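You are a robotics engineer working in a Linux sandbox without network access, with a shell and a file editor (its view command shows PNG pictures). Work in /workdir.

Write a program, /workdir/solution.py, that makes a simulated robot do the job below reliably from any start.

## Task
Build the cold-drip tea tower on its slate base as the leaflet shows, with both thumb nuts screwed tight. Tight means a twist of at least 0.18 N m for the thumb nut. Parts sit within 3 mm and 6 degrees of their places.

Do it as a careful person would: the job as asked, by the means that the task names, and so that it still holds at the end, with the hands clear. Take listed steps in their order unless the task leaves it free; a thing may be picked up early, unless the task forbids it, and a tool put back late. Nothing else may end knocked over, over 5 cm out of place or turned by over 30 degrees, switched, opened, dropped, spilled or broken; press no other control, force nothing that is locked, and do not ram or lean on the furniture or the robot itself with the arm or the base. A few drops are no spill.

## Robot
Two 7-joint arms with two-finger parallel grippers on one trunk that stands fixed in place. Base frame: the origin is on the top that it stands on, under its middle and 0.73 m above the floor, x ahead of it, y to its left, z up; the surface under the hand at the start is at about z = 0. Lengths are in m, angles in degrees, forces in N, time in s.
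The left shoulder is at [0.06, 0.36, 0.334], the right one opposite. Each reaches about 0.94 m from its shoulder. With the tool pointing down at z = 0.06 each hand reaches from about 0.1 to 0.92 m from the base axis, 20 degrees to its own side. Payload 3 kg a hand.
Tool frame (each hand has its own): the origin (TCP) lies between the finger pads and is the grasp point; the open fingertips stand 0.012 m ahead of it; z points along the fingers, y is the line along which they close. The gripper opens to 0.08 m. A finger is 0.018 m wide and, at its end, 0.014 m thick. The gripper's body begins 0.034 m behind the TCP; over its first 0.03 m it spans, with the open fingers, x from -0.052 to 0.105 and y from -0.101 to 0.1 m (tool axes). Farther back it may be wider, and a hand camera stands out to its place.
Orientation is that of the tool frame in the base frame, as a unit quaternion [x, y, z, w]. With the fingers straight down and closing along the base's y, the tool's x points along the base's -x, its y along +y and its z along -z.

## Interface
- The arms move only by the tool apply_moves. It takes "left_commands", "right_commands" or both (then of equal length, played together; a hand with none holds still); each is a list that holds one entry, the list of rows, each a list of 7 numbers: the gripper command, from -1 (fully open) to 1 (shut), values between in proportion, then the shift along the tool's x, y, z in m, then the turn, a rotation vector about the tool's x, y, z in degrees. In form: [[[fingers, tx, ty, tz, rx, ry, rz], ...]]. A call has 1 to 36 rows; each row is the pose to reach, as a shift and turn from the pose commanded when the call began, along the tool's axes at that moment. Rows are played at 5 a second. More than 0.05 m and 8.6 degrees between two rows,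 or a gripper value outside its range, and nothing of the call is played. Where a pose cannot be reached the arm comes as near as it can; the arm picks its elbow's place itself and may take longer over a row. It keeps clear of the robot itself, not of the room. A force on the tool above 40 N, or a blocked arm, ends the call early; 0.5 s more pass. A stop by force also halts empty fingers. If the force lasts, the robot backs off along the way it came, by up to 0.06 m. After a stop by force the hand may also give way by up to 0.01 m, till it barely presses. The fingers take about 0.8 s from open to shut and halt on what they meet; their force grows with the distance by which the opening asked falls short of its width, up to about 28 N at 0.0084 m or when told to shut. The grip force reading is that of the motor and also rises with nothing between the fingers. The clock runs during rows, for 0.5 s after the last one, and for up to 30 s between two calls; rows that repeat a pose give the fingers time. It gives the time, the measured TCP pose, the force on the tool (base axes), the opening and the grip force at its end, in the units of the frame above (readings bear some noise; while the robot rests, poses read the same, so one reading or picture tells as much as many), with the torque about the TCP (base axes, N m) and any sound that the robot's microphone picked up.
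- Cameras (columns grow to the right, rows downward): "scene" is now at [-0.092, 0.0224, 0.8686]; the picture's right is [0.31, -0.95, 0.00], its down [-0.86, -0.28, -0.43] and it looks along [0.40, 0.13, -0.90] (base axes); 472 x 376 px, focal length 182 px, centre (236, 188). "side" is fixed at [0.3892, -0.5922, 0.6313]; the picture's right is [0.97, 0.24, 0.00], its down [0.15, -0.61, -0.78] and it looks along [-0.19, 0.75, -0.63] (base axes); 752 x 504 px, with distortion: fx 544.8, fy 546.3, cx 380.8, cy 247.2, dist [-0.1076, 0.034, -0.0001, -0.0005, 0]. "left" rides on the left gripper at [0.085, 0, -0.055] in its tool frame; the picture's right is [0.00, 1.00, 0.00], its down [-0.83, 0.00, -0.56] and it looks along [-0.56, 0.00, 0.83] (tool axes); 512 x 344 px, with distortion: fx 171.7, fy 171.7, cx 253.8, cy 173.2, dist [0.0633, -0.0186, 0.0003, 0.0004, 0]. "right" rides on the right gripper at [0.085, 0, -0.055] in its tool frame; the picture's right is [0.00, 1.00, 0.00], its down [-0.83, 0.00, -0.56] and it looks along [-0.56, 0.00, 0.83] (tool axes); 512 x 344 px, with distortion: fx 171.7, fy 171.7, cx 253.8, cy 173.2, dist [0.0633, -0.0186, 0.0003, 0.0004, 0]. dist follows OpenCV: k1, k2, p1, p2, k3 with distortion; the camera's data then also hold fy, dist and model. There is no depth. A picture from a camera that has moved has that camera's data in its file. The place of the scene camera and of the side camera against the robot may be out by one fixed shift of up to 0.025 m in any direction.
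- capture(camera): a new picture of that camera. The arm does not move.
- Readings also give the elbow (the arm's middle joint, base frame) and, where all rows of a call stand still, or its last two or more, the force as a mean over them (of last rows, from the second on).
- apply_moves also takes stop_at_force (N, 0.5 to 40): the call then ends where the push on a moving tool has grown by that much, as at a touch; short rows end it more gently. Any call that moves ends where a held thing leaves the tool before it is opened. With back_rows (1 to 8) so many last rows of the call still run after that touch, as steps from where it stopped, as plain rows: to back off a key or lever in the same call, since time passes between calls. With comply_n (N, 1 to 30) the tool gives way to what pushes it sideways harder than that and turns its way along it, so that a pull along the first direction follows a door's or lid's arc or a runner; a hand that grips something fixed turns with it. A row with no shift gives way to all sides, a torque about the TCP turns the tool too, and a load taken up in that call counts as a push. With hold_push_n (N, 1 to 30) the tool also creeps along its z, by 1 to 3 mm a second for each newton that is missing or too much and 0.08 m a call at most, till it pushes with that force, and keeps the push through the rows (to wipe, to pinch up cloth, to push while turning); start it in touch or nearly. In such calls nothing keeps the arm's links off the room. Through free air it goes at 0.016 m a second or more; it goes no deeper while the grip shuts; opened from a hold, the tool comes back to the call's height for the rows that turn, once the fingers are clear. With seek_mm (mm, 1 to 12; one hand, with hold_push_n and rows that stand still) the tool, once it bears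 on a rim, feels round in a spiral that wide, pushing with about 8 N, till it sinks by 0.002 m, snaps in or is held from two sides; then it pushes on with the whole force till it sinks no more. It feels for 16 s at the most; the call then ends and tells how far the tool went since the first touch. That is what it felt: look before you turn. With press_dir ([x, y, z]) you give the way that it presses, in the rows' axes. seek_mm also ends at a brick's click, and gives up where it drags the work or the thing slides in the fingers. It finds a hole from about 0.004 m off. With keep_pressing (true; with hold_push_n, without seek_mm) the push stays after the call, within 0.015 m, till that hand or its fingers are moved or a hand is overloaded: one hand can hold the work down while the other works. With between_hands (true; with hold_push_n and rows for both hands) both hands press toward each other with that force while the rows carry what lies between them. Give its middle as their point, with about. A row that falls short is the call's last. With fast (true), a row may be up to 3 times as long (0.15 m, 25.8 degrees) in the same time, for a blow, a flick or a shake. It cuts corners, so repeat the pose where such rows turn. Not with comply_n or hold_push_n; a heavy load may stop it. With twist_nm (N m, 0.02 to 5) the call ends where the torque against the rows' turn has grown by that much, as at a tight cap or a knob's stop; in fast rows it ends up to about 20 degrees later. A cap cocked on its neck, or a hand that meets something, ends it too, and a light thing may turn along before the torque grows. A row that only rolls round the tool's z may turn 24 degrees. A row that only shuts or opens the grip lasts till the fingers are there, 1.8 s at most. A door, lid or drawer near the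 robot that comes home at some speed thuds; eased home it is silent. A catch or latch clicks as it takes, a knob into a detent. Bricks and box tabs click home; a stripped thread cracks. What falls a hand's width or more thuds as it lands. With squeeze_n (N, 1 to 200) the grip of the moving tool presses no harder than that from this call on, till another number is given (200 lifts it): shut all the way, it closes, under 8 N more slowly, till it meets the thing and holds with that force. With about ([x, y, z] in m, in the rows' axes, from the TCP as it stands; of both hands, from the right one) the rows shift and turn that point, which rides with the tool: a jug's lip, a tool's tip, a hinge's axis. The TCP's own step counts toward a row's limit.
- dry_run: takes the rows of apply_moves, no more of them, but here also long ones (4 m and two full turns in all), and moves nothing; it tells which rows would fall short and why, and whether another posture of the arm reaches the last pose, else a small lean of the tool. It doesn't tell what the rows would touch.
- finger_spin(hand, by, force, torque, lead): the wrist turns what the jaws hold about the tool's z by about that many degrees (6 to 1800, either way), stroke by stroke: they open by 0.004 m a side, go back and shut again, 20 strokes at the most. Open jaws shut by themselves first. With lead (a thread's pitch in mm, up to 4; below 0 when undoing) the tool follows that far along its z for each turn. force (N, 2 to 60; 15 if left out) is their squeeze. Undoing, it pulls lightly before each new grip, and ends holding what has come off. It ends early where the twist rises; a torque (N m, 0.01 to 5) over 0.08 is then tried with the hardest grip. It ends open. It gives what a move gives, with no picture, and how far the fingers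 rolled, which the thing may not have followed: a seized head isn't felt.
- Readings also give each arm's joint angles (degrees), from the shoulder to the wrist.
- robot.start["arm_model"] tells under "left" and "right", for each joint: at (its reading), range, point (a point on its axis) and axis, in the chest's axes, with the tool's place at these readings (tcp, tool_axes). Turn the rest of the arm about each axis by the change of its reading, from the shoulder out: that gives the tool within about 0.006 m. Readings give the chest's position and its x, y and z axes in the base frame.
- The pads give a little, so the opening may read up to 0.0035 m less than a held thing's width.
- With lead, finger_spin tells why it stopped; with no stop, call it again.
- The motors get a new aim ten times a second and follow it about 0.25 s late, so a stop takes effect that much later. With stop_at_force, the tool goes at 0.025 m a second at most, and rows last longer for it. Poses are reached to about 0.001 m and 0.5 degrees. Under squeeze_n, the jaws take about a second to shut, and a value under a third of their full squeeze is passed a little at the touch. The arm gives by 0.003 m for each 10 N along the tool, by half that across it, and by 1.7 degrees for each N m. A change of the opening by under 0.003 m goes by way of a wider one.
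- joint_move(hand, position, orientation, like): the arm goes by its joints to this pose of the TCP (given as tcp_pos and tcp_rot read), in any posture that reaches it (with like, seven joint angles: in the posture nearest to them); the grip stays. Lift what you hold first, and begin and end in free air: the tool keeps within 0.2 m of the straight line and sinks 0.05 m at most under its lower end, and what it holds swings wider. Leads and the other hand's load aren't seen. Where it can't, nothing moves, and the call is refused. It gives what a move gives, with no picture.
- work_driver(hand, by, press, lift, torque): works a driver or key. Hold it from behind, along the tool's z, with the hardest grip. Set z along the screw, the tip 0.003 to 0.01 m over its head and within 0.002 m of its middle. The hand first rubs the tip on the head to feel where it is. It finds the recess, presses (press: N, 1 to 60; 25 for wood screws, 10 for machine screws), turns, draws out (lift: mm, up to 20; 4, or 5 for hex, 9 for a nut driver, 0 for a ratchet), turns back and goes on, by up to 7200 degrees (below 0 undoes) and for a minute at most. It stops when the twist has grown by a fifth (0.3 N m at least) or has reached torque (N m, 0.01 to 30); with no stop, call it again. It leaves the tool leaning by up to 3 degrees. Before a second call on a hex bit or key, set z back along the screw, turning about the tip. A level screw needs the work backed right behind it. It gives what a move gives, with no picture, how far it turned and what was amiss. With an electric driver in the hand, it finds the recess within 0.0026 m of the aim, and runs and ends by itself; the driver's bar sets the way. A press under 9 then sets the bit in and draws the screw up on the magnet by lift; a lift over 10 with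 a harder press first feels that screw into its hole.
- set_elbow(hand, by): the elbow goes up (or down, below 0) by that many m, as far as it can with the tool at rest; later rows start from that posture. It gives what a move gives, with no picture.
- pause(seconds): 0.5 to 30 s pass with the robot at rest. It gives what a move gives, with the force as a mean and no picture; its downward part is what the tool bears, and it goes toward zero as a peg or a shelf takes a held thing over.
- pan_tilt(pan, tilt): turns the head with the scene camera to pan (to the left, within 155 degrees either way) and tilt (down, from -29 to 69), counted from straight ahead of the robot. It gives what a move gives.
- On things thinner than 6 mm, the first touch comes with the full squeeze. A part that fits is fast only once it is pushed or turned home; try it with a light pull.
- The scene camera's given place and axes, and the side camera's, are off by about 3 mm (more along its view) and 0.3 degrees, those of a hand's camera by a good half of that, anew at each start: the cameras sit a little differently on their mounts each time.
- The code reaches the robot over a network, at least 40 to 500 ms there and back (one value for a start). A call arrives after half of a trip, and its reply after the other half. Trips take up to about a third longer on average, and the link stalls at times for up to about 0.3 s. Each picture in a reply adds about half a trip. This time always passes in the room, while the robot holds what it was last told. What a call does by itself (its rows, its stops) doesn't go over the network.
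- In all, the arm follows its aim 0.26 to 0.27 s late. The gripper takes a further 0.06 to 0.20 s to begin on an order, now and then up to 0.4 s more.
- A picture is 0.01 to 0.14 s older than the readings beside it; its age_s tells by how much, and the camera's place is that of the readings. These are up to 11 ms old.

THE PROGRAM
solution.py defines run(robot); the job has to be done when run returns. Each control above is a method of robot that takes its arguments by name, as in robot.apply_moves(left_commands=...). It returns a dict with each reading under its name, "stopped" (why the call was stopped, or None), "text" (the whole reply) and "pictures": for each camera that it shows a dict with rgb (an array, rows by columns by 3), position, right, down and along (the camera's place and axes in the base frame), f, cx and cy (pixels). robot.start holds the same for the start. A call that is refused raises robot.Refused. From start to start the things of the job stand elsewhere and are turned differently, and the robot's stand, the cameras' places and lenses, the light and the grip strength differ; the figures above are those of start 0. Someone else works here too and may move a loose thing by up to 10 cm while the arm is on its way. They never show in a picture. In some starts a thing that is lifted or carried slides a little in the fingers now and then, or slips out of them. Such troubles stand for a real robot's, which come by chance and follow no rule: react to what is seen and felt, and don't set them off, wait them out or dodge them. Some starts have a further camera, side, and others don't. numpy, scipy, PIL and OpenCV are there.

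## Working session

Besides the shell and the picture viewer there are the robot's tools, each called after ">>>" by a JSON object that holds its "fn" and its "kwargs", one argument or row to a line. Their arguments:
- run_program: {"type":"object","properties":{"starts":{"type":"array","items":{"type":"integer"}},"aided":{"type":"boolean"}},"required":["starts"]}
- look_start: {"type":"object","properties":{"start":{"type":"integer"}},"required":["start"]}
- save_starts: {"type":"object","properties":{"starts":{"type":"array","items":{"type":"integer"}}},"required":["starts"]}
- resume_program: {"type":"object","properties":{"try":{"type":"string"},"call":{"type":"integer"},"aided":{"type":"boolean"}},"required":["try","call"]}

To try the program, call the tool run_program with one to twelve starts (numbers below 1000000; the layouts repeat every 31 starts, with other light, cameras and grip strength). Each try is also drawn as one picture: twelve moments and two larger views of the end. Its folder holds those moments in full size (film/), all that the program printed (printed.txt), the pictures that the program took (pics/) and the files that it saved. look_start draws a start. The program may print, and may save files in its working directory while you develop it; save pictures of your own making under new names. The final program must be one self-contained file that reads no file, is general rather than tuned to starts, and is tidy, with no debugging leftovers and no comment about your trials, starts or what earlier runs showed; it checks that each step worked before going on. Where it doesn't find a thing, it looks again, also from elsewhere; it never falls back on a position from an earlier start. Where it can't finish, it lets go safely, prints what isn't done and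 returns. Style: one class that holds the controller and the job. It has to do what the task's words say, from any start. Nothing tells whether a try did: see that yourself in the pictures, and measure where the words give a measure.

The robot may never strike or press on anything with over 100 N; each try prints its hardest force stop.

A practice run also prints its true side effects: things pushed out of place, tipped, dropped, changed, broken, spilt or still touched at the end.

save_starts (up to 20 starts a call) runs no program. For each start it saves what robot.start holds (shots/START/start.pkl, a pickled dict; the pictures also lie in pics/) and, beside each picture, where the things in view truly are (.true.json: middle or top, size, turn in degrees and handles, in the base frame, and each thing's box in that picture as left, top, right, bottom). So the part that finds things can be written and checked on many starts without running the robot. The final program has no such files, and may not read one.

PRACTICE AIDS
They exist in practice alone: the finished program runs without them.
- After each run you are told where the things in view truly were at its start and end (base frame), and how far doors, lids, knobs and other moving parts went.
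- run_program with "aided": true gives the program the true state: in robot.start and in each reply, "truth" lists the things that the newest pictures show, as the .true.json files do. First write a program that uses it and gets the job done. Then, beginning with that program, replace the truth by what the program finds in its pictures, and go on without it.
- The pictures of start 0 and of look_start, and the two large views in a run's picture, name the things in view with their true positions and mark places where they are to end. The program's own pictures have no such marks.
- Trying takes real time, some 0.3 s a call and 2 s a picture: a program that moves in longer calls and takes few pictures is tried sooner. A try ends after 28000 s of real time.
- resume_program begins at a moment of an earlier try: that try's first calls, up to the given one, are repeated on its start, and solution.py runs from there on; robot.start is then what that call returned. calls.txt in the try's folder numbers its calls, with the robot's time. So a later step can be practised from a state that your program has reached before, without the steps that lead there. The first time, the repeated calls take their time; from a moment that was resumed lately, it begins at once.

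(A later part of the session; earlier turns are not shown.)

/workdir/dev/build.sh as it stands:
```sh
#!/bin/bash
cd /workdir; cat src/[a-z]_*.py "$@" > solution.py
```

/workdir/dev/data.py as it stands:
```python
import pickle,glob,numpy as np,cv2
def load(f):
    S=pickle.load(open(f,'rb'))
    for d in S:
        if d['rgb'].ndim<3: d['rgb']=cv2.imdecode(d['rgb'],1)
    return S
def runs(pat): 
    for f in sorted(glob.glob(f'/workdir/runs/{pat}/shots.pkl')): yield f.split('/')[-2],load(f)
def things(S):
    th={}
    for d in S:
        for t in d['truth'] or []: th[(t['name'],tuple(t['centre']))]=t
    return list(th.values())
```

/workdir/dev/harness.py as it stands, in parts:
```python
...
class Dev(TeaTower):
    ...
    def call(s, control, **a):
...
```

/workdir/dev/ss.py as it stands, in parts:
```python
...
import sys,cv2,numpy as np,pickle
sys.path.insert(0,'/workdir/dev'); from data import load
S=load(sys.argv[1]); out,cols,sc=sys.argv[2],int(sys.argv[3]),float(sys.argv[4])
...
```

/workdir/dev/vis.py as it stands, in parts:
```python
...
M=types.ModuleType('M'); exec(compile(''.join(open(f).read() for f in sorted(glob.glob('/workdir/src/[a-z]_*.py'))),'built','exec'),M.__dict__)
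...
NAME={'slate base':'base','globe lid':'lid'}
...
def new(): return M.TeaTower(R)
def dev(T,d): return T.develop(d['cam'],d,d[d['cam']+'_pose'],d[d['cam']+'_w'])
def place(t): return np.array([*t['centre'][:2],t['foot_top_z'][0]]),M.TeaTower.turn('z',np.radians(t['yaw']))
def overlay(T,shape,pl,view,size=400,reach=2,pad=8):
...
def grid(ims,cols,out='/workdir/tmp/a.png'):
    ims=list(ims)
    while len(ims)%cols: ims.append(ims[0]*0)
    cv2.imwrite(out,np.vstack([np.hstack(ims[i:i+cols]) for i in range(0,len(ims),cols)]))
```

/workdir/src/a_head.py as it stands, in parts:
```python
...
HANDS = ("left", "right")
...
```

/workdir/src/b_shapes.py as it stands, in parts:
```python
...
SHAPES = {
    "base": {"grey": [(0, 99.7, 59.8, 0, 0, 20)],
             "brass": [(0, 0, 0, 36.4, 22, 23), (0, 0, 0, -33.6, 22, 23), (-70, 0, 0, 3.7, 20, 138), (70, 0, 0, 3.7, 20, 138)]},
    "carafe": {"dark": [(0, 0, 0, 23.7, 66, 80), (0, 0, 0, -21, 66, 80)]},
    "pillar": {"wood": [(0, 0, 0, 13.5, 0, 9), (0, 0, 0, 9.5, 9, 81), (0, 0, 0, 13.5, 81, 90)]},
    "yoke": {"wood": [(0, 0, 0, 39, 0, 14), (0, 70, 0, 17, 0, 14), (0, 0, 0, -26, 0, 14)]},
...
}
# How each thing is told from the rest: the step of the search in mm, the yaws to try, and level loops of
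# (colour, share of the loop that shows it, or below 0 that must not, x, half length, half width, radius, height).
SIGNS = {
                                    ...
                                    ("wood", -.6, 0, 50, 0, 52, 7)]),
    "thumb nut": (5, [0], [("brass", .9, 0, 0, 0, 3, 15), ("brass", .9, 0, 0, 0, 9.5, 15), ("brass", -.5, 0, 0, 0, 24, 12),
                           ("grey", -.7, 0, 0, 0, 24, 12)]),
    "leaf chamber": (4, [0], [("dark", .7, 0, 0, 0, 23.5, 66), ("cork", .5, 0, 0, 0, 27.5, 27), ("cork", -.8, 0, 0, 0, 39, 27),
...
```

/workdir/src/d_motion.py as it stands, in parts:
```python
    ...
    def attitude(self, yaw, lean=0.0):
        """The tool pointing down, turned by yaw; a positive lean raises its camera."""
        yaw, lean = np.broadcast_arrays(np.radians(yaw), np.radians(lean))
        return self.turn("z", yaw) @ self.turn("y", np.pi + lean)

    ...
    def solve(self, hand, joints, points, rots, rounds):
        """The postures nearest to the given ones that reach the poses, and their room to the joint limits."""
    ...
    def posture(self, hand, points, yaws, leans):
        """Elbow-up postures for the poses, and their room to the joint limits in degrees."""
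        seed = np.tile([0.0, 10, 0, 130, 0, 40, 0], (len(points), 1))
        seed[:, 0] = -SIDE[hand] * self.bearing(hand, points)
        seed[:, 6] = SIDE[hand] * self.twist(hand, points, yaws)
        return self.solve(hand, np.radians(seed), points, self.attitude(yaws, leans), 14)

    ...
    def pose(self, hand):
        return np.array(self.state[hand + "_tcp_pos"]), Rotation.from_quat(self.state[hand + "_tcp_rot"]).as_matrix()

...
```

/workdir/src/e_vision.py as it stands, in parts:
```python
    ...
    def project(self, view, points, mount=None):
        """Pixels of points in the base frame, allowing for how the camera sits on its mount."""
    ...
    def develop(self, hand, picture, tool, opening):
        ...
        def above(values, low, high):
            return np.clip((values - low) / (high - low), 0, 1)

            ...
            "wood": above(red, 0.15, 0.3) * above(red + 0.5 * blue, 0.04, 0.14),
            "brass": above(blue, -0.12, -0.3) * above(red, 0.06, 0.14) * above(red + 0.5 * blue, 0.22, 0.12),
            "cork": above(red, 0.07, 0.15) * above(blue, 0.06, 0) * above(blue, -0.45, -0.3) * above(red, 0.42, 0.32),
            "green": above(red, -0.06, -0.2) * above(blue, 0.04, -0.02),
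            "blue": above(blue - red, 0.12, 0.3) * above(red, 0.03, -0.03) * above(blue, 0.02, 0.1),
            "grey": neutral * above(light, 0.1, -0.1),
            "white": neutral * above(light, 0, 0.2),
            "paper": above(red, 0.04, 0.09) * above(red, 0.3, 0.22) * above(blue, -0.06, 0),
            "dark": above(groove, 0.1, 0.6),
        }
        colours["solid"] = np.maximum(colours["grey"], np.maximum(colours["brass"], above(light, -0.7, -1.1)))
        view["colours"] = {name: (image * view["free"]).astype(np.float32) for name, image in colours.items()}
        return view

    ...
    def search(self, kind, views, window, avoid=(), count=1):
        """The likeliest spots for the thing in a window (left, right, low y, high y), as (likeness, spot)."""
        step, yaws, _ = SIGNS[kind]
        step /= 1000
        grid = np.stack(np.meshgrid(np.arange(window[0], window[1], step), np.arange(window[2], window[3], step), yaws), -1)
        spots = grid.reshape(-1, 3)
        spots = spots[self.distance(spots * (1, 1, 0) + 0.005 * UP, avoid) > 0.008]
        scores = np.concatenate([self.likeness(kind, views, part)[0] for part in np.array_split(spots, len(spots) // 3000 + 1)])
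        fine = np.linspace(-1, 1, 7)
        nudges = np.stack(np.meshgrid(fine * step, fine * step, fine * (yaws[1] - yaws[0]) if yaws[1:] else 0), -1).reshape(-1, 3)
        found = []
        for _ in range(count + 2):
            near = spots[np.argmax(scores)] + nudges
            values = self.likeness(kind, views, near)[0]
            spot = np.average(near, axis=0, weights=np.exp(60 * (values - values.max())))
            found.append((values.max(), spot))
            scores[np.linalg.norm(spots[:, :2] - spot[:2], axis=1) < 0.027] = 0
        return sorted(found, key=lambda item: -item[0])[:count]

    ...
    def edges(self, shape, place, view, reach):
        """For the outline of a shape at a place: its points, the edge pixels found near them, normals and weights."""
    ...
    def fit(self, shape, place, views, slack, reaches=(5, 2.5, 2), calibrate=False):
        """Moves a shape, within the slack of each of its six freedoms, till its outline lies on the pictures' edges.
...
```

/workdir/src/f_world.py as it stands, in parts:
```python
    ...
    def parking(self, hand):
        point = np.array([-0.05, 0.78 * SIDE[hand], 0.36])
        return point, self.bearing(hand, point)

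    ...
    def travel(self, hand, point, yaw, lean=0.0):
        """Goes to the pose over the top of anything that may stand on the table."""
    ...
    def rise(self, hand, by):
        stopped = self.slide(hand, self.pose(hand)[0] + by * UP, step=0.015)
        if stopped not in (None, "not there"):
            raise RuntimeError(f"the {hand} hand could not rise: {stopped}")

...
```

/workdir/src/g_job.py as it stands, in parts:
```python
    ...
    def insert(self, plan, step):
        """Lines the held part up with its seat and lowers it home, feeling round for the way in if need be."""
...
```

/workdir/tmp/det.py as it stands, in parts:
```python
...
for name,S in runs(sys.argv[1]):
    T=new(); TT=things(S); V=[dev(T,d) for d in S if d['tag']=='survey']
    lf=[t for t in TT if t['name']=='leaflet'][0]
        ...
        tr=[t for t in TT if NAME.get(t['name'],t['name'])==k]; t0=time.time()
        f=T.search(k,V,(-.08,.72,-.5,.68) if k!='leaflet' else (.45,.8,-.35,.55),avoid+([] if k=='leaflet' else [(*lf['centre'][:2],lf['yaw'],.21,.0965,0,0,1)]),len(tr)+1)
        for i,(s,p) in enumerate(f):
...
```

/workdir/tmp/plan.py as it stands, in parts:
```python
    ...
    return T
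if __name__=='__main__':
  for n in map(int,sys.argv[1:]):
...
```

View /workdir/tmp/a.png

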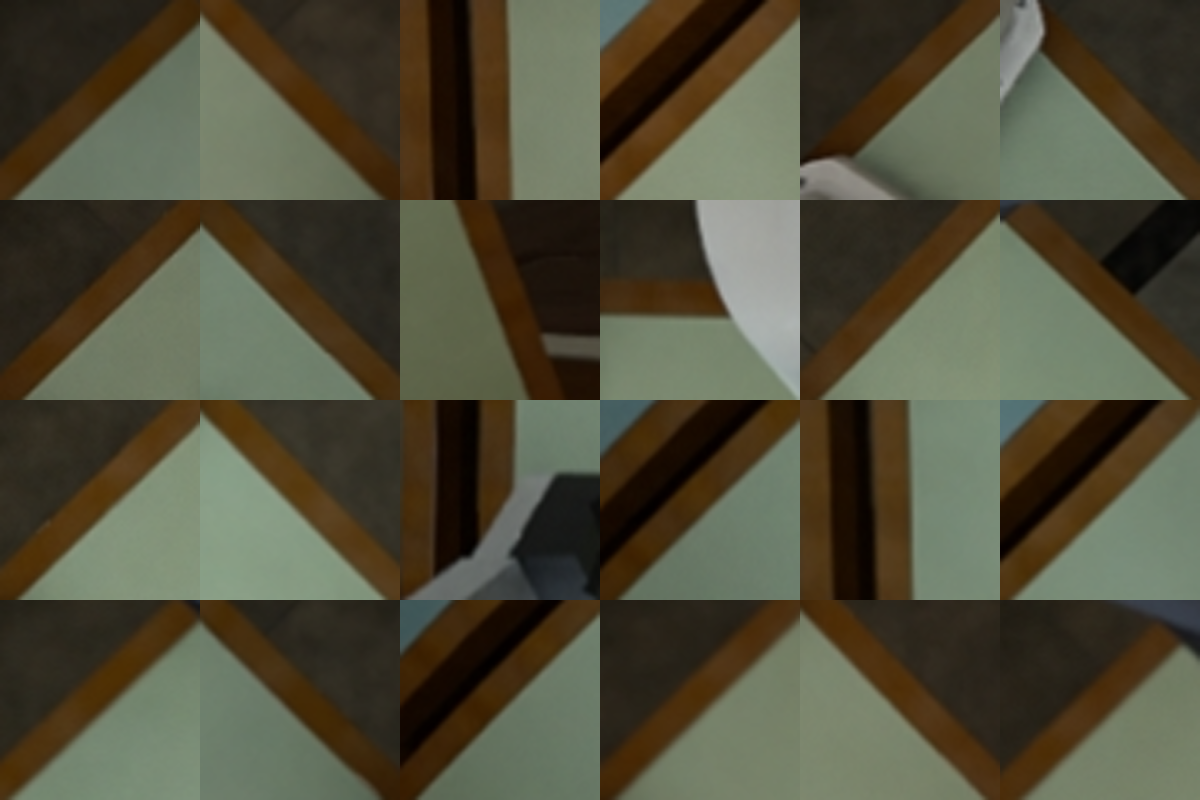

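```bash
cd /workdir && python - <<'E'
import re
p='src/e_vision.py'; s=open(p).read()
s=s.replace('''            "dark": above(groove, 0.1, 0.6),
''','''            "dark": above(groove, 0.1, 0.6),
            "table": above(np.abs(red), 0.11, 0.06) * above(blue, 0.1, 0.05) * above(blue, -0.3, -0.2),
''')
s=s.replace("for _ in range(count + 2):","for _ in range(count + 3):")
open(p,'w').write(s)
p='src/b_shapes.py'; s=open(p).read()
s=s.replace('''("brass", -.5, 0, 0, 0, 24, 12),
                           ("grey", -.7, 0, 0, 0, 24, 12)]''','''("brass", -.3, 0, 0, 0, 24, 12),
                           ("table", .7, 0, 0, 0, 24, 12)]''')
open(p,'w').write(s)
p='tmp/det.py'; s=open(p).read()
s=s.replace("if d['tag']=='survey']","if d['tag']=='survey' or 'overview' in d.get('who',[])]").replace("(-.08,.72,-.5,.68)","M.TABLE")
open(p,'w').write(s)
E
export OMP_NUM_THREADS=1; (python tmp/det.py '00[79]_*' 'thumb nut' > tmp/p1.txt &  python tmp/det.py '008_*' 'thumb nut' > tmp/p2.txt; wait); cat tmp/p1.txt tmp/p2.txt
```

```text
  rival 007_start0 thumb nut 0.44 [ 0.63 -0.44  0.  ] globe lid
  rival 007_start2 thumb nut 0.44 [-0.07  0.12  0.  ] thumb nut
  rival 007_start3 thumb nut 0.43 [ 0.41 -0.31  0.  ] drip valve
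  rival 007_start4 thumb nut 0.46 [-0.07  0.16  0.  ] pillar
  rival 007_start5 thumb nut 0.43 [0.32 0.01 0.  ] pillar
  rival 009_start0 thumb nut 0.43 [ 0.58 -0.44  0.  ] globe lid
  rival 009_start11 thumb nut 0.5 [ 0.09 -0.17  0.  ] drip valve
  rival 009_start21 thumb nut 0.47 [0.63 0.6  0.  ] carafe
  rival 009_start27 thumb nut 0.44 [ 0.58 -0.45  0.  ] globe lid
  rival 009_start28 thumb nut 0.42 [-0.07  0.14  0.  ] filter
  rival 009_start4 thumb nut 0.44 [0.63 0.6  0.  ] leaf chamber
thumb nut     score [0.51 0.9  0.96] err [2.49 7.18] yaw 0.0 rival [0.44 0.5 ] t 0.36 [0. 0.] [0. 0.]
  rival 008_start10 thumb nut 0.5 [0.45 0.65 0.  ] carafe
  rival 008_start13 thumb nut 0.44 [ 0.25 -0.44  0.  ] globe lid
  rival 008_start14 thumb nut 0.37 [-0.07  0.13  0.  ] pillar
  rival 008_start16 thumb nut 0.48 [ 0.14 -0.12  0.  ] drip valve
  rival 008_start17 thumb nut 0.41 [-0.07  0.13  0.  ] pillar
  rival 008_start19 thumb nut 0.47 [-0.07  0.13  0.  ] thumb nut
  rival 008_start22 thumb nut 0.49 [-0.07  0.17  0.  ] slate base
  rival 008_start24 thumb nut 0.41 [-0.07  0.12  0.  ] leaf chamber
  rival 008_start27 thumb nut 0.44 [ 0.58 -0.45  0.  ] globe lid
  rival 008_start30 thumb nut 0.37 [-0.07  0.14  0.  ] thumb nut
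  rival 008_start7 thumb nut 0.61 [0.59 0.6  0.  ] leaf chamber
  rival 008_start9 thumb nut 0.43 [0.63 0.59 0.  ] yoke
thumb nut     score [0.75 0.93 0.95] err [2.41 4.46] yaw 0.0 rival [0.44 0.61] t 0.36 [0. 0.] [0. 0.]
```

```bash
cd /workdir && cat > dev/close.py <<'E'
from vis import *
import os
def cases(kind,pat='009_start*'):
    out=[]
    for name,S in runs(pat):
        groups={}
        for d in S:
            if d['tag'] in('near '+kind,'look '+kind):
                T=new(); T.mount=d['belief']['mount']; p=d[d['cam']+'_pose'][0]
                ts=[t for t in d['truth'] if NAME.get(t['name'],t['name'])==kind]
                if not ts: continue
                t=min(ts,key=lambda t:np.linalg.norm(p[:2]-t['centre'][:2]))
                if np.linalg.norm(p[:2]-t['centre'][:2])>.045: continue
                groups.setdefault(tuple(t['centre']),(T,t,[]))[2].append(dev(T,d))
        out+=[(name,*g) for g in groups.values() if len(g[2])>=4]
    return out
def joint(T,shape,t,V): return T.fit(shape,place(t),V,M.FLAT+(0,0,.001,0,0,0))
E
cat > tmp/t.py <<'E'
import sys; sys.path.insert(0,'dev')
from close import *
ims=[]
for k in sys.argv[1:]:
    C=cases(k)
    for name,T,t,V in C[:2]:
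        pl,met=joint(T,M.SHAPES[k],t,V)
        v=[v for v in V if v['tag'].startswith('near')][0]
        ims.append(overlay(T,M.SHAPES[k],pl,v,450))
grid(ims,4)
E
OMP_NUM_THREADS=1 python tmp/t.py 'thumb nut' pillar carafe 'water globe' 'leaf chamber' 'drip valve'
```

```text
(no output)
```

View /workdir/tmp/a.png

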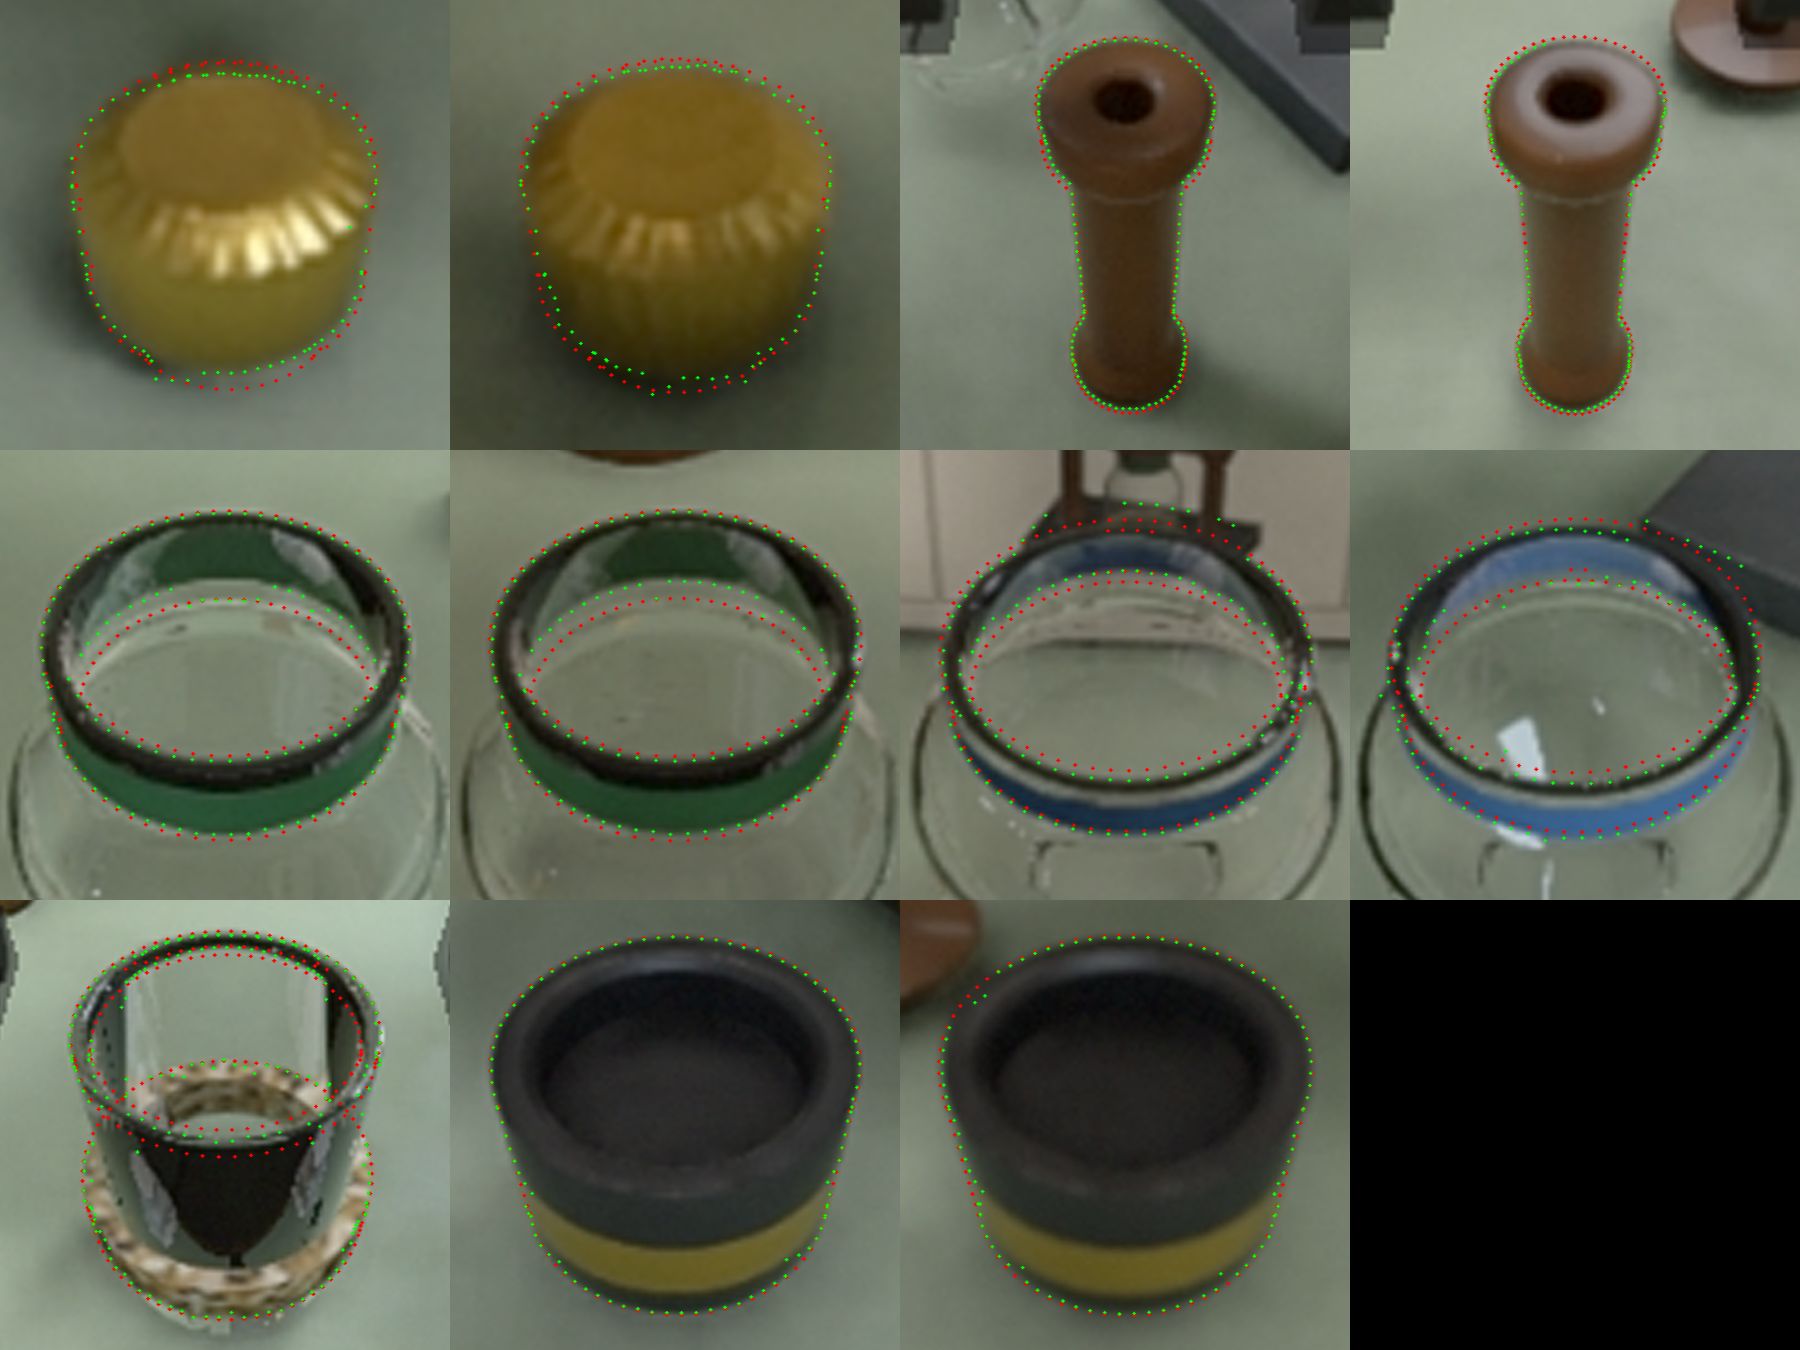

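```bash
cd /workdir && cat > dev/tune.py <<'E'
"""tune drum sizes: tune.py kind  (uses SHAPES in src, or tmp/shapes.py overrides)"""
import sys; sys.path.insert(0,'/workdir/dev')
from close import *
import copy
def stats(kind,shape,C):
    E=[]; mets=[]; J=[]
    for name,T,t,V in C:
        pl,met=joint(T,shape,t,V); J.append((pl[0]-place(t)[0])*1000)
        for v in V:
            R=v['tool'][1]; p,m=T.fit(shape,(pl[0]*(1,1,0)+R@(.001,.001,0)*(1,1,0),pl[1]),[v],M.FLAT*2)
            e=R.T@(p[0]-pl[0])*1000; E.append((v['tag'][0]=='n',e[0],e[1],m))
    E=np.array(E); n=E[:,0]>0
    print(f"{kind}: near x {E[n,1].mean():.2f}±{E[n,1].std():.2f} max {abs(E[n,1]).max():.2f} y {E[n,2].mean():.2f}±{E[n,2].std():.2f} met {E[n,3].mean():.2f}/{E[n,3].min():.2f} | look x {E[~n,1].mean():.2f}±{E[~n,1].std():.2f} y ±{E[~n,2].std():.2f} met {E[~n,3].mean():.2f}/{E[~n,3].min():.2f} | joint z {np.mean(J,0)[2]:.2f} xy {np.abs(J)[:,:2].max():.1f} n={len(C)}",flush=True)
def refine(shape,C,rounds=4):
    shape={c:np.array(d,float) for c,d in shape.items()}
    for it in range(rounds):
        rows={c:([],[],[]) for c in shape}
        for name,T,t,V in C:
            pl,met=T.fit(shape,place(t),V,M.FLAT)
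            for v in V:
                for c,D in shape.items():
                    e=T.edges({c:D},pl,v,2.5 if it<2 else 2)
                    if not len(e): continue
                    P=e[:,:3]; r=np.hypot(P[:,0],P[:,1]); u=P*(1,1,0)/r[:,None]
                    f=lambda Q:(T.project(v,pl[0]+Q@pl[1].T)*e[:,5:7]).sum(1)
                    miss=(e[:,3:5]*e[:,5:7]).sum(1)-f(P); jr=f(P+1e-3*u)-f(P); jz=f(P+1e-3*M.UP)-f(P)
                    A=np.zeros((len(e),len(D),3))
                    for i,d in enumerate(D):
                        on=(abs(r*1000-abs(d[3]))<.02)&(P[:,2]*1000>d[4]-.01)&(P[:,2]*1000<d[5]+.01)
                        A[on,i,0]=jr[on]*np.sign(d[3])
                        for j in(1,2): m=on&(abs(P[:,2]*1000-d[3+j])<.01); A[m,i,j]=jz[m]
                    rows[c][0].append(A.reshape(len(e),-1)); rows[c][1].append(miss); rows[c][2].append(e[:,7])
        for c,D in shape.items():
            A,b,w=(np.concatenate(x) for x in rows[c]); x=np.zeros(A.shape[1])
            for wd in(2,1.5,1,.7,.7):
                tr=w/(1+((b-A@x)/wd)**2)**2; x=np.linalg.solve((A.T*tr)@A+30*np.eye(len(x)),(A.T*tr)@b)
            D[:,3:]+=x.reshape(-1,3)
            if it==rounds-1: print('   ',c,D[:,3:].round(1).tolist(),'info',np.sqrt(((A**2).T@tr)).reshape(-1,3).round().tolist())
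    return shape
if __name__=='__main__':
    ns={}; exec(open('/workdir/tmp/shapes.py').read(),ns)
    for k in sys.argv[1:]:
        C=cases(k); stats(k,M.SHAPES[k],C)
        for sh in ns['TRY'].get(k,[]):
            stats(k,sh,C); stats(k,refine(sh,C),C)
E
cat > tmp/shapes.py <<'E'
def D(*ds): return [(0,0,0,*d) for d in ds]
TRY={
'thumb nut':[{'brass':D((10,0,5),(13,5,17),(11,17,19.3),(9,19.3,21))}],
'pillar':[{'wood':D((13,0,8),(9.5,8,82),(13,82,89))}],
'carafe':[{'dark':D((23.7,67.5,79.7),(-22.3,67.5,79.7))},{'dark':D((23.7,67.5,79.7))}],
'water globe':[{'dark':D((25.5,64.5,73.5),(-24,64.5,73.5))},{'dark':D((25.5,64.5,73.5))}],
'leaf chamber':[{'dark':D((24.5,65,68)),'cork':D((29.5,20,32))},{'cork':D((29.5,20,32))}],
'drip valve':[{'solid':D((20.5,0,8),(27,9,39))}],
'lid':[{'wood':D((22,0,7),(28,7,11),(8.5,11,27))}],
'filter':[{'white':D((21,0,5))}],
}
E
export OMP_NUM_THREADS=1; time (python dev/tune.py 'thumb nut' pillar lid filter > tmp/p1.txt & python dev/tune.py carafe 'water globe' 'leaf chamber' 'drip valve' > tmp/p2.txt; wait); cat tmp/p1.txt tmp/p2.txt
```

```text
thumb nut: near x 0.14±0.45 max 1.06 y 0.13±0.18 met 0.78/0.59 | look x 0.40±1.03 y ±0.14 met 0.86/0.81 | joint z -0.16 xy 0.7 n=2
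thumb nut: near x -1.21±0.44 max 1.73 y 0.16±0.15 met 0.81/0.57 | look x -0.51±0.75 y ±0.16 met 0.81/0.68 | joint z 1.24 xy 0.7 n=2
    brass [[9.7, 0.2, 5.0], [13.4, 5.6, 18.5], [11.6, 17.0, 19.9], [9.5, 19.3, 21.5]] info [[6.0, 4.0, 0.0], [23.0, 6.0, 9.0], [5.0, 0.0, 5.0], [4.0, 0.0, 4.0]]
thumb nut: near x -0.34±0.39 max 0.73 y 0.14±0.14 met 0.85/0.57 | look x 0.15±0.90 y ±0.17 met 0.83/0.71 | joint z 0.25 xy 0.6 n=2
pillar: near x -0.16±0.35 max 0.94 y 0.01±0.09 met 0.92/0.67 | look x -0.24±0.30 y ±0.12 met 0.87/0.70 | joint z -0.06 xy 1.4 n=6
pillar: near x -0.65±0.36 max 1.51 y 0.02±0.09 met 0.93/0.77 | look x -0.52±0.27 y ±0.12 met 0.87/0.70 | joint z 0.74 xy 1.4 n=6
    wood [[13.3, 1.8, 8.3], [9.6, 8.0, 82.0], [13.3, 82.8, 89.5]] info [[30.0, 6.0, 3.0], [26.0, 0.0, 0.0], [41.0, 6.0, 17.0]]
pillar: near x -0.03±0.35 max 0.86 y 0.01±0.09 met 0.93/0.77 | look x -0.12±0.27 y ±0.11 met 0.87/0.68 | joint z 0.02 xy 1.4 n=6
lid: near x -1.08±0.25 max 1.54 y -0.00±0.13 met 0.86/0.73 | look x -0.72±0.31 y ±0.10 met 0.92/0.83 | joint z 1.23 xy 0.8 n=3
lid: near x -1.08±0.25 max 1.54 y -0.00±0.13 met 0.86/0.73 | look x -0.72±0.31 y ±0.10 met 0.92/0.83 | joint z 1.23 xy 0.8 n=3
    wood [[22.0, 0.0, 7.0], [27.9, 8.6, 11.9], [8.5, 11.0, 27.0]] info [[0.0, 0.0, 0.0], [32.0, 6.0, 14.0], [0.0, 0.0, 0.0]]
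lid: near x -0.14±0.23 max 0.53 y 0.00±0.08 met 0.87/0.76 | look x -0.15±0.28 y ±0.09 met 0.93/0.86 | joint z 0.12 xy 0.7 n=3
filter: near x -1.83±0.12 max 2.04 y 0.01±0.06 met 0.96/0.95 | look x -1.26±0.11 y ±0.12 met 0.97/0.96 | joint z 3.06 xy 1.2 n=2
filter: near x -1.83±0.12 max 2.04 y 0.01±0.06 met 0.96/0.95 | look x -1.26±0.11 y ±0.12 met 0.97/0.96 | joint z 3.06 xy 1.2 n=2
    white [[20.9, 0.6, 6.5]] info [[18.0, 1.0, 5.0]]
filter: near x -1.18±0.13 max 1.42 y -0.00±0.07 met 0.96/0.94 | look x -0.82±0.11 y ±0.12 met 0.97/0.96 | joint z 1.86 xy 1.2 n=2
carafe: near x -0.31±0.19 max 0.64 y -0.02±0.10 met 0.72/0.69 | look x -0.12±0.13 y ±0.11 met 0.75/0.71 | joint z 0.56 xy 1.1 n=2
carafe: near x -0.52±0.15 max 0.75 y -0.03±0.06 met 0.58/0.55 | look x -0.69±0.17 y ±0.08 met 0.86/0.82 | joint z 0.70 xy 1.1 n=2
    dark [[23.7, 67.7, 80.0], [-22.0, 68.7, 80.5]] info [[31.0, 8.0, 15.0], [0.0, 0.0, 0.0]]
carafe: near x -0.01±0.16 max 0.22 y -0.03±0.06 met 0.93/0.84 | look x 0.06±0.16 y ±0.08 met 0.93/0.87 | joint z 0.02 xy 1.1 n=2
carafe: near x -0.30±0.15 max 0.50 y -0.03±0.06 met 0.95/0.85 | look x -0.10±0.16 y ±0.08 met 0.93/0.88 | joint z 0.33 xy 1.1 n=2
    dark [[23.7, 67.8, 80.0]] info [[31.0, 8.0, 15.0]]
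carafe: near x -0.01±0.16 max 0.22 y -0.03±0.06 met 0.95/0.85 | look x 0.06±0.16 y ±0.08 met 0.93/0.87 | joint z 0.02 xy 1.1 n=2
water globe: near x 0.12±0.48 max 0.94 y -0.01±0.19 met 0.60/0.48 | look x -0.38±0.92 y ±0.18 met 0.72/0.66 | joint z 0.95 xy 1.4 n=4
water globe: near x -0.32±0.41 max 0.96 y -0.10±0.12 met 0.58/0.50 | look x -0.90±0.53 y ±0.23 met 0.78/0.69 | joint z 0.98 xy 1.3 n=4
    dark [[25.7, 64.2, 73.7], [-23.9, 65.9, 74.1]] info [[35.0, 9.0, 14.0], [0.0, 0.0, 0.0]]
water globe: near x -0.23±0.51 max 0.87 y -0.10±0.14 met 0.83/0.66 | look x -0.11±0.66 y ±0.19 met 0.80/0.59 | joint z 0.18 xy 1.2 n=4
water globe: near x -0.18±0.52 max 0.80 y -0.09±0.15 met 0.82/0.67 | look x -0.11±0.69 y ±0.20 met 0.81/0.62 | joint z 0.15 xy 1.2 n=4
    dark [[25.7, 64.2, 73.7]] info [[35.0, 9.0, 14.0]]
water globe: near x -0.23±0.51 max 0.86 y -0.10±0.14 met 0.83/0.67 | look x -0.11±0.65 y ±0.19 met 0.79/0.56 | joint z 0.17 xy 1.2 n=4
leaf chamber: near x -0.77±0.05 max 0.83 y -0.01±0.10 met 0.43/0.39 | look x 0.07±0.16 y ±0.13 met 0.41/0.38 | joint z 1.02 xy 0.8 n=1
leaf chamber: near x -0.63±0.06 max 0.72 y -0.09±0.06 met 0.58/0.54 | look x -0.35±0.26 y ±0.23 met 0.51/0.48 | joint z 0.72 xy 1.0 n=1
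    dark [[24.9, 65.0, 68.0]] info [[17.0, 2.0, 11.0]]
    cork [[29.0, 20.2, 32.5]] info [[14.0, 3.0, 4.0]]
leaf chamber: near x -0.06±0.12 max 0.21 y -0.12±0.08 met 0.62/0.56 | look x 0.26±0.20 y ±0.06 met 0.57/0.52 | joint z 0.13 xy 0.9 n=1
leaf chamber: near x -0.86±0.12 max 0.98 y -0.15±0.09 met 0.62/0.54 | look x -1.13±0.26 y ±0.13 met 0.47/0.44 | joint z 1.09 xy 0.8 n=1
    cork [[28.9, 20.2, 32.5]] info [[14.0, 3.0, 4.0]]
leaf chamber: near x -0.32±0.15 max 0.50 y -0.08±0.06 met 0.60/0.55 | look x -0.67±0.48 y ±0.19 met 0.46/0.42 | joint z 0.65 xy 0.7 n=1
drip valve: near x -0.77±0.19 max 1.18 y -0.10±0.17 met 0.85/0.75 | look x -0.50±0.37 y ±0.08 met 0.77/0.65 | joint z 0.75 xy 1.1 n=2
drip valve: near x -1.39±0.30 max 2.01 y -0.10±0.18 met 0.81/0.73 | look x -0.88±0.47 y ±0.10 met 0.78/0.66 | joint z 1.35 xy 1.1 n=2
    solid [[20.5, 0.0, 8.0], [26.9, 9.2, 40.6]] info [[0.0, 0.0, 0.0], [30.0, 5.0, 15.0]]
drip valve: near x -0.10±0.19 max 0.51 y -0.11±0.17 met 0.84/0.74 | look x -0.16±0.43 y ±0.08 met 0.77/0.64 | joint z 0.05 xy 1.1 n=2
real	0m19.163s
user	0m27.208s
sys	0m5.924s
```

```bash
cd /workdir && python - <<'E'
p='src/b_shapes.py'; s=open(p).read()
a=s.index('    "carafe": {"dark"'); b=s.index('}\n# How each thing is told')
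s=s[:a]+'''    "carafe": {"dark": [(0, 0, 0, 23.7, 67.8, 80)]},
    "pillar": {"wood": [(0, 0, 0, 13.3, 1.5, 8.3), (0, 0, 0, 9.6, 8.3, 82.8), (0, 0, 0, 13.3, 82.8, 89.5)]},
    "yoke": {"wood": [(0, 0, 0, 39, 0, 14), (0, 70, 0, 17, 0, 14), (0, 0, 0, -26, 0, 14)]},
    "thumb nut": {"brass": [(0, 0, 0, 9.7, 0, 5.6), (0, 0, 0, 13.4, 5.6, 18.8), (0, 0, 0, 11.6, 18.8, 20.2),
                            (0, 0, 0, 9.5, 20.2, 21.6)]},
    "leaf chamber": {"dark": [(0, 0, 0, 24.9, 65, 68)], "cork": [(0, 0, 0, 29, 20.2, 32.5)]},
    "filter": {"white": [(0, 0, 0, 20.9, 3, 8)]},
    "drip valve": {"solid": [(0, 0, 0, 20.5, 0, 9.2), (0, 0, 0, 26.9, 9.2, 40.6)]},
    "water globe": {"dark": [(0, 0, 0, 25.7, 64.2, 73.7)]},
    "lid": {"wood": [(0, 0, 0, 22, 0, 8.6), (0, 0, 0, 27.9, 8.6, 12), (0, 0, 0, 8.5, 12, 27)]},
'''+s[b:]
open(p,'w').write(s)
E
cat > tmp/shapes.py <<'E'
def D(*ds): return [(0,0,0,*d) for d in ds]
TRY={'filter':[{'white':D((21,3,8))}],}
E
OMP_NUM_THREADS=1 python dev/tune.py filter 'thumb nut' lid
cat > dev/m_api.py <<'E'
class Main(Dev):
    def main(s):
        print(np.degrees(s.limits).round().tolist())
        for hand in HANDS: s.rise(hand, max(0.36 - s.pose(hand)[0][2], 0))
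        for hand in HANDS:
            s.travel(hand, *s.parking(hand))
            p, y = s.parking(hand)
            like = np.degrees(s.posture(hand, p[None], np.array([y]), np.zeros(1))[0][0])
            r = s.call('joint_move', hand=hand, position=p.tolist(), orientation=Rotation.from_matrix(s.attitude(y)).as_quat().tolist(), like=like.tolist())
            print(like.round(), r['text'][:300])
        h = 'left'
        s.travel(h, np.array([.35, .2, .36]), 0)
        def dry(rows, **k):
            try:
                r = s.robot.dry_run(left_commands=[rows], **k); print({a: b for a, b in r.items() if a not in s.robot.start or a in ('text',)})
            except Exception as e: print('refused', e)
        dry([[-1, 0, 0, .1, 0, 0, 0]])
        dry([[-1, 0, 0, .1, 0, 0, 0], [-1, .3, -.2, .1, 0, 0, 0], [-1, 0, 0, .1, 0, 0, 0]])
        for opts, dz in (({}, 0), ({}, .00013), ({'twist_nm': .1}, .00013), ({'fast': True, 'twist_nm': .1}, .00013), ({'stop_at_force': 10, 'twist_nm': .1}, 0)):
            for sign in (1, -1):
                try: s.call('apply_moves', left_commands=[[[-1, 0, 0, sign * dz * i, 0, 0, sign * 24 * i] for i in range(1, 5)]], **opts)
                except Exception as e: print('refused', opts, dz, e)
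        for q, yaw in (((.3, -.1, .36), -30), ((.2, .5, .36), 60), ((.5, .3, .36), 0)):
            q = np.array(q); like = np.degrees(s.posture(h, q[None], np.array([yaw]), np.zeros(1))[0][0])
            s.call('joint_move', hand=h, position=q.tolist(), orientation=Rotation.from_matrix(s.attitude(yaw)).as_quat().tolist(), like=like.tolist()); print(like.round())
E
dev/build.sh dev/harness.py dev/m_api.py
```

```text
filter: near x -0.29±0.12 max 0.52 y -0.00±0.05 met 0.96/0.95 | look x -0.18±0.10 y ±0.13 met 0.97/0.96 | joint z 0.38 xy 1.2 n=2
filter: near x -0.30±0.12 max 0.52 y -0.00±0.05 met 0.96/0.95 | look x -0.19±0.10 y ±0.13 met 0.97/0.96 | joint z 0.39 xy 1.2 n=2
    white [[20.6, 4.3, 7.6]] info [[21.0, 3.0, 5.0]]
filter: near x -0.14±0.12 max 0.34 y -0.01±0.05 met 0.96/0.95 | look x -0.06±0.12 y ±0.13 met 0.97/0.96 | joint z 0.22 xy 1.2 n=2
thumb nut: near x -0.22±0.41 max 0.62 y 0.14±0.14 met 0.85/0.61 | look x 0.23±0.90 y ±0.17 met 0.83/0.75 | joint z 0.10 xy 0.6 n=2
lid: near x -0.09±0.23 max 0.48 y 0.00±0.08 met 0.87/0.77 | look x -0.10±0.27 y ±0.09 met 0.92/0.85 | joint z 0.05 xy 0.7 n=3
```

>>> {"fn": "run_program", "kwargs": {
  "starts": [0],
  "aided": true
}}

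```text
start 0: the program ran to its end; ended at 61 s after 25 calls; force stops 0; side effects: none; picture: runs/012_start0/film.png
truly, at the start (base frame, m): slate base middle [0.312, 0.151, 0.07], turned 3.0 degrees; carafe middle [0.395, 0.427, 0.04], turned 48.0 degrees; pillar middle [0.485, 0.234, 0.045], turned -172.0 degrees; pillar middle [0.32, -0.097, 0.045], turned 85.0 degrees; yoke middle [0.407, 0.312, 0.007], turned -3.0 degrees; leaf chamber middle [0.209, 0.353, 0.034], turned 102.0 degrees; filter middle [0.097, 0.07, 0.039], turned 20.0 degrees; drip valve middle [0.319, -0.002, 0.02], turned 145.0 degrees; water globe middle [0.475, 0.122, 0.037], turned -102.0 degrees; globe lid middle [0.432, -0.155, 0.014], turned 94.0 degrees; thumb nut middle [0.155, 0.198, 0.011], turned 64.0 degrees; thumb nut middle [0.18, -0.154, 0.011], turned -154.0 degrees; leaflet middle [0.645, 0.164, 0.133], turned -92.0 degrees
truly, at the end (base frame, m): slate base middle [0.312, 0.151, 0.07], turned 3.0 degrees; carafe middle [0.395, 0.427, 0.04], turned 48.0 degrees; pillar middle [0.485, 0.234, 0.045], turned -172.0 degrees; pillar middle [0.32, -0.097, 0.045], turned 85.0 degrees; yoke middle [0.407, 0.312, 0.007], turned -3.0 degrees; leaf chamber middle [0.209, 0.353, 0.034], turned 102.0 degrees; filter middle [0.097, 0.07, 0.039], turned 20.0 degrees; drip valve middle [0.319, -0.002, 0.02], turned 145.0 degrees; water globe middle [0.475, 0.122, 0.037], turned -102.0 degrees; globe lid middle [0.432, -0.155, 0.014], turned 94.0 degrees; thumb nut middle [0.155, 0.198, 0.011], turned 64.0 degrees; thumb nut middle [0.18, -0.154, 0.011], turned -154.0 degrees; leaflet middle [0.645, 0.164, 0.133], turned -92.0 degrees
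[[-164.0, 164.0], [-99.0, 99.0], [-164.0, 164.0], [6.0, 174.0], [-164.0, 164.0], [-33.0, 179.0], [-209.0, 119.0]]
[-105.  -21.   -0.  137.   -0.   64.    0.] t: 12.9
left_tcp_pos: [-0.0503, 0.7802, 0.3601]
left_tcp_rot: [0.791, -0.612, -0.001, 0.0]
left_force: [-0.2, -0.4, -0.6]
left_ft_torque: [0.03, 0.0, 0.02]
left_grip_width: 0.0799
left_gripper_force: 0.1
left_joint angles: [-101.5, -21.0, -2.9, 136.6, -1.3, 64.3, 0.9]
left_elbow: [0.0642, 0.3232, 0.
[-105.  -21.   -0.  137.   -0.   64.    0.] t: 25.7
left_tcp_pos: [-0.0503, 0.7802, 0.3602]
left_tcp_rot: [0.791, -0.612, -0.002, 0.001]
left_force: [-0.4, 0.2, -0.1]
left_ft_torque: [-0.02, -0.03, -0.02]
left_grip_width: 0.0799
left_gripper_force: 0.0
left_joint angles: [-101.4, -21.0, -3.0, 136.6, -1.4, 64.3, 0.9]
left_elbow: [0.0642, 0.323
{'text': 'every row is in reach', 'every row is in reach': ''}
{'text': "left hand would fall short: row 2 (row 2: the arm would meet the robot's body; short by 0.03 m and 0.0 degrees; another posture of the arm reaches the last pose)", 'left hand would fall short': "row 2 (row 2: the arm would meet the robot's body; short by 0.03 m and 0.0 degrees; another posture of the arm reaches the last pose)"}
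[ 62.  -6.  -0. 121.  -0.  65.  32.]
[-45. -73.  -0. 166.  -0.  87.  15.]
[  8. -19.   0. 135.  -0.  64.   8.]
built 0 cpu 0
```

```bash
cd /workdir && cut -c1-250 runs/012_start0/log.txt; python -c "
import pickle;s=pickle.load(open('shots/0/start.pkl','rb'));print(s['arm_model']['right']['range'])"
```

```text
   1    2.3     l 8r  p [568.9, 349.1, 361.3] [-0.0, -0.1] F [0.7, 0.3, 0.6] T [-0.03, 0.0, 0.02] w 0.0799 0.1 q [1, -8, 0, 123, 0, 64, 1]  
   2    3.5     r 2r  p [527.9, -141.8, 360.1] [-0.0, 0.0] F [-0.3, -0.1, -0.6] T [-0.03, 0.01, -0.02] w 0.0798 0.1 q [19, -7, 6, 122, 1, 65, 24]  
   3   10.7     l 32r  p [-49.7, 781.3, 358.5] [104.6, 0.1] F [0.0, 0.1, 0.3] T [-0.01, 0.03, -0.03] w 0.0799 0.1 q [-57, -29, -43, 136, -20, 68, 17]  
   4   12.9     l joint_move {'position': [-0.05, 0.78, 0.36], 'orientation': [0.7916310352170649, -0.6109994305080475, -4.847342066921421e-17, -3.7412924842626795e-17], 'like': [-104.67639313745002, -20.917918272205533, -2.7143545807668856e-15, 136.
   5   21.0     r 36r  p [-31.0, -786.1, 361.0] [-102.3, -0.1] F [-0.1, 0.0, -0.6] T [0.0, -0.03, -0.05] w 0.0798 0.1 q [-48, -32, -48, 135, -25, 69, 21]  
   6   22.4     r 3r  p [-49.9, -781.6, 360.1] [-104.8, 0.2] F [-0.4, 0.2, -0.3] T [-0.02, -0.01, -0.01] w 0.0798 0.0 q [-49, -32, -48, 135, -25, 70, 21]  
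   7   24.1     r set_elbow {'by': 0.2} p [-49.8, -781.3, 360.2] [-104.7, 0.1] F [0.6, -0.2, -0.4] T [-0.03, -0.03, 0.02] w 0.0798 0.0 q [-79, -23, -24, 136, -10, 65, 8]  {'right hand out of reach, approached as far as the arm can': 'row 1'}
   8   25.7     r joint_move {'position': [-0.05, -0.78, 0.36], 'orientation': [0.7916310352170649, 0.6109994305080475, -4.847342066921421e-17, 3.7412924842626795e-17], 'like': [-104.67639313745002, -20.917918272205533, -2.7143545807668856e-15, 136.5
   9   33.3     l 34r  p [350.9, 200.2, 362.0] [-0.0, 0.0] F [0.1, -0.6, 0.0] T [0.01, 0.04, -0.03] w 0.0799 0.1 q [-23, -56, 41, 149, 34, 81, -3]  
  10   35.2     l set_elbow {'by': 0.2} p [351.2, 201.2, 361.7] [0.1, -0.1] F [0.0, 0.0, 0.2] T [0.0, 0.01, 0.01] w 0.0799 0.1 q [17, -42, 10, 152, 7, 70, 22]  {'left hand out of reach, approached as far as the arm can': 'row 1'}
  11   37.2     l 4r  p [351.9, 200.8, 362.0] [-96.5, -0.2] F [0.1, -0.3, -0.2] T [0.0, -0.01, 0.0] w 0.0799 0.1 q [39, -41, -9, 152, -6, 70, -62]  
  12   38.9     l 4r  p [351.6, 200.7, 361.7] [0.5, -0.3] F [-0.1, -1.7, 1.2] T [-0.01, 0.03, -0.02] w 0.0799 0.1 q [17, -42, 10, 152, 7, 70, 22]  
  13   40.4     l 4r  p [351.5, 200.8, 362.2] [-96.3, 0.0] F [-0.1, -0.1, 0.7] T [-0.01, 0.02, 0.02] w 0.0799 0.1 q [39, -42, -9, 152, -6, 70, -62]  
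  14   42.0     l 4r  p [351.7, 200.5, 362.6] [0.9, -0.3] F [0.3, 0.4, -0.2] T [0.01, 0.04, 0.01] w 0.0799 0.0 q [16, -42, 11, 152, 8, 70, 22]  
  15   43.5     l 4r {'twist_nm': 0.1} p [351.8, 200.9, 362.2] [-96.2, 0.0] F [-1.2, -0.2, -0.5] T [0.04, 0.03, 0.01] w 0.0799 0.1 q [39, -42, -9, 152, -6, 69, -62]  
  16   45.2     l 4r {'twist_nm': 0.1} p [351.9, 200.8, 362.7] [0.5, -0.5] F [-1.5, -0.8, 1.0] T [0.05, -0.03, 0.01] w 0.0799 0.0 q [16, -42, 11, 152, 8, 70, 22]  
  17   46.8     l 4r {'fast': True, 'twist_nm': 0.1} p [351.5, 200.1, 361.1] [-96.6, -0.2] F [-0.5, 0.0, -0.4] T [0.01, 0.01, 0.04] w 0.0799 0.0 q [39, -41, -9, 152, -6, 69, -62]  
  18   48.4     l 4r {'fast': True, 'twist_nm': 0.1} p [351.5, 200.9, 361.7] [0.5, -0.3] F [0.2, -1.0, 0.2] T [0.0, 0.01, -0.02] w 0.0799 0.0 q [16, -42, 11, 152, 7, 70, 22]  
  19   50.0     l 4r {'stop_at_force': 10, 'twist_nm': 0.1} p [351.2, 200.7, 361.7] [-96.3, 0.1] F [-0.6, -0.4, -0.3] T [-0.03, 0.01, 0.02] w 0.0799 0.0 q [38, -41, -8, 152, -6, 70, -62]  
  20   51.5     l 4r {'stop_at_force': 10, 'twist_nm': 0.1} p [351.4, 200.4, 362.7] [0.8, -0.3] F [0.7, 0.3, 0.7] T [0.02, 0.0, -0.02] w 0.0799 0.0 q [16, -42, 11, 151, 7, 70, 23]  
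  21   53.9     l joint_move {'position': [0.3, -0.1, 0.36], 'orientation': [0.2588190451025207, 0.9659258262890682, -1.584809575715882e-17, 5.914589856893348e-17], 'like': [62.447188423282206, -6.087244792433975, -7.495506082211325e-15, 121.45440025
  22   57.8     l joint_move {'position': [0.2, 0.5, 0.36], 'orientation': [-0.5, 0.8660254037844387, 3.061616997868383e-17, 5.302876193624535e-17], 'like': [-45.0, -72.95262389236224, -1.6696022309716673e-15, 166.07145354556295, -3.754405527785289e-
  23   60.4     l joint_move {'position': [0.5, 0.3, 0.36], 'orientation': [0.0, 1.0, 0.0, 6.123233995736766e-17], 'like': [7.765166018425337, -19.131541730581816, 1.0792811338186345e-15, 134.89143419652444, -2.908991689906626e-16, 64.24010753405737,
[[-164.0, 164.0], [-99.0, 99.0], [-164.0, 164.0], [6.0, 174.0], [-164.0, 164.0], [-33.0, 179.0], [-209.0, 119.0]]
```

```bash
cd /workdir && for s in 21 4; do echo == $s; grep -E " [lr] ([0-9][0-9]r|set_elbow)" runs/009_start$s/log.txt | sed -E 's/ F \[.* q / q /; s/\{.*//' | awk '{$2="";print}' | cut -c1-110 | head -60 | paste - - | column -t -s$'\t'; done
```

```text
== 21
== 4bash: column: command not found
bash: column: command not found
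```

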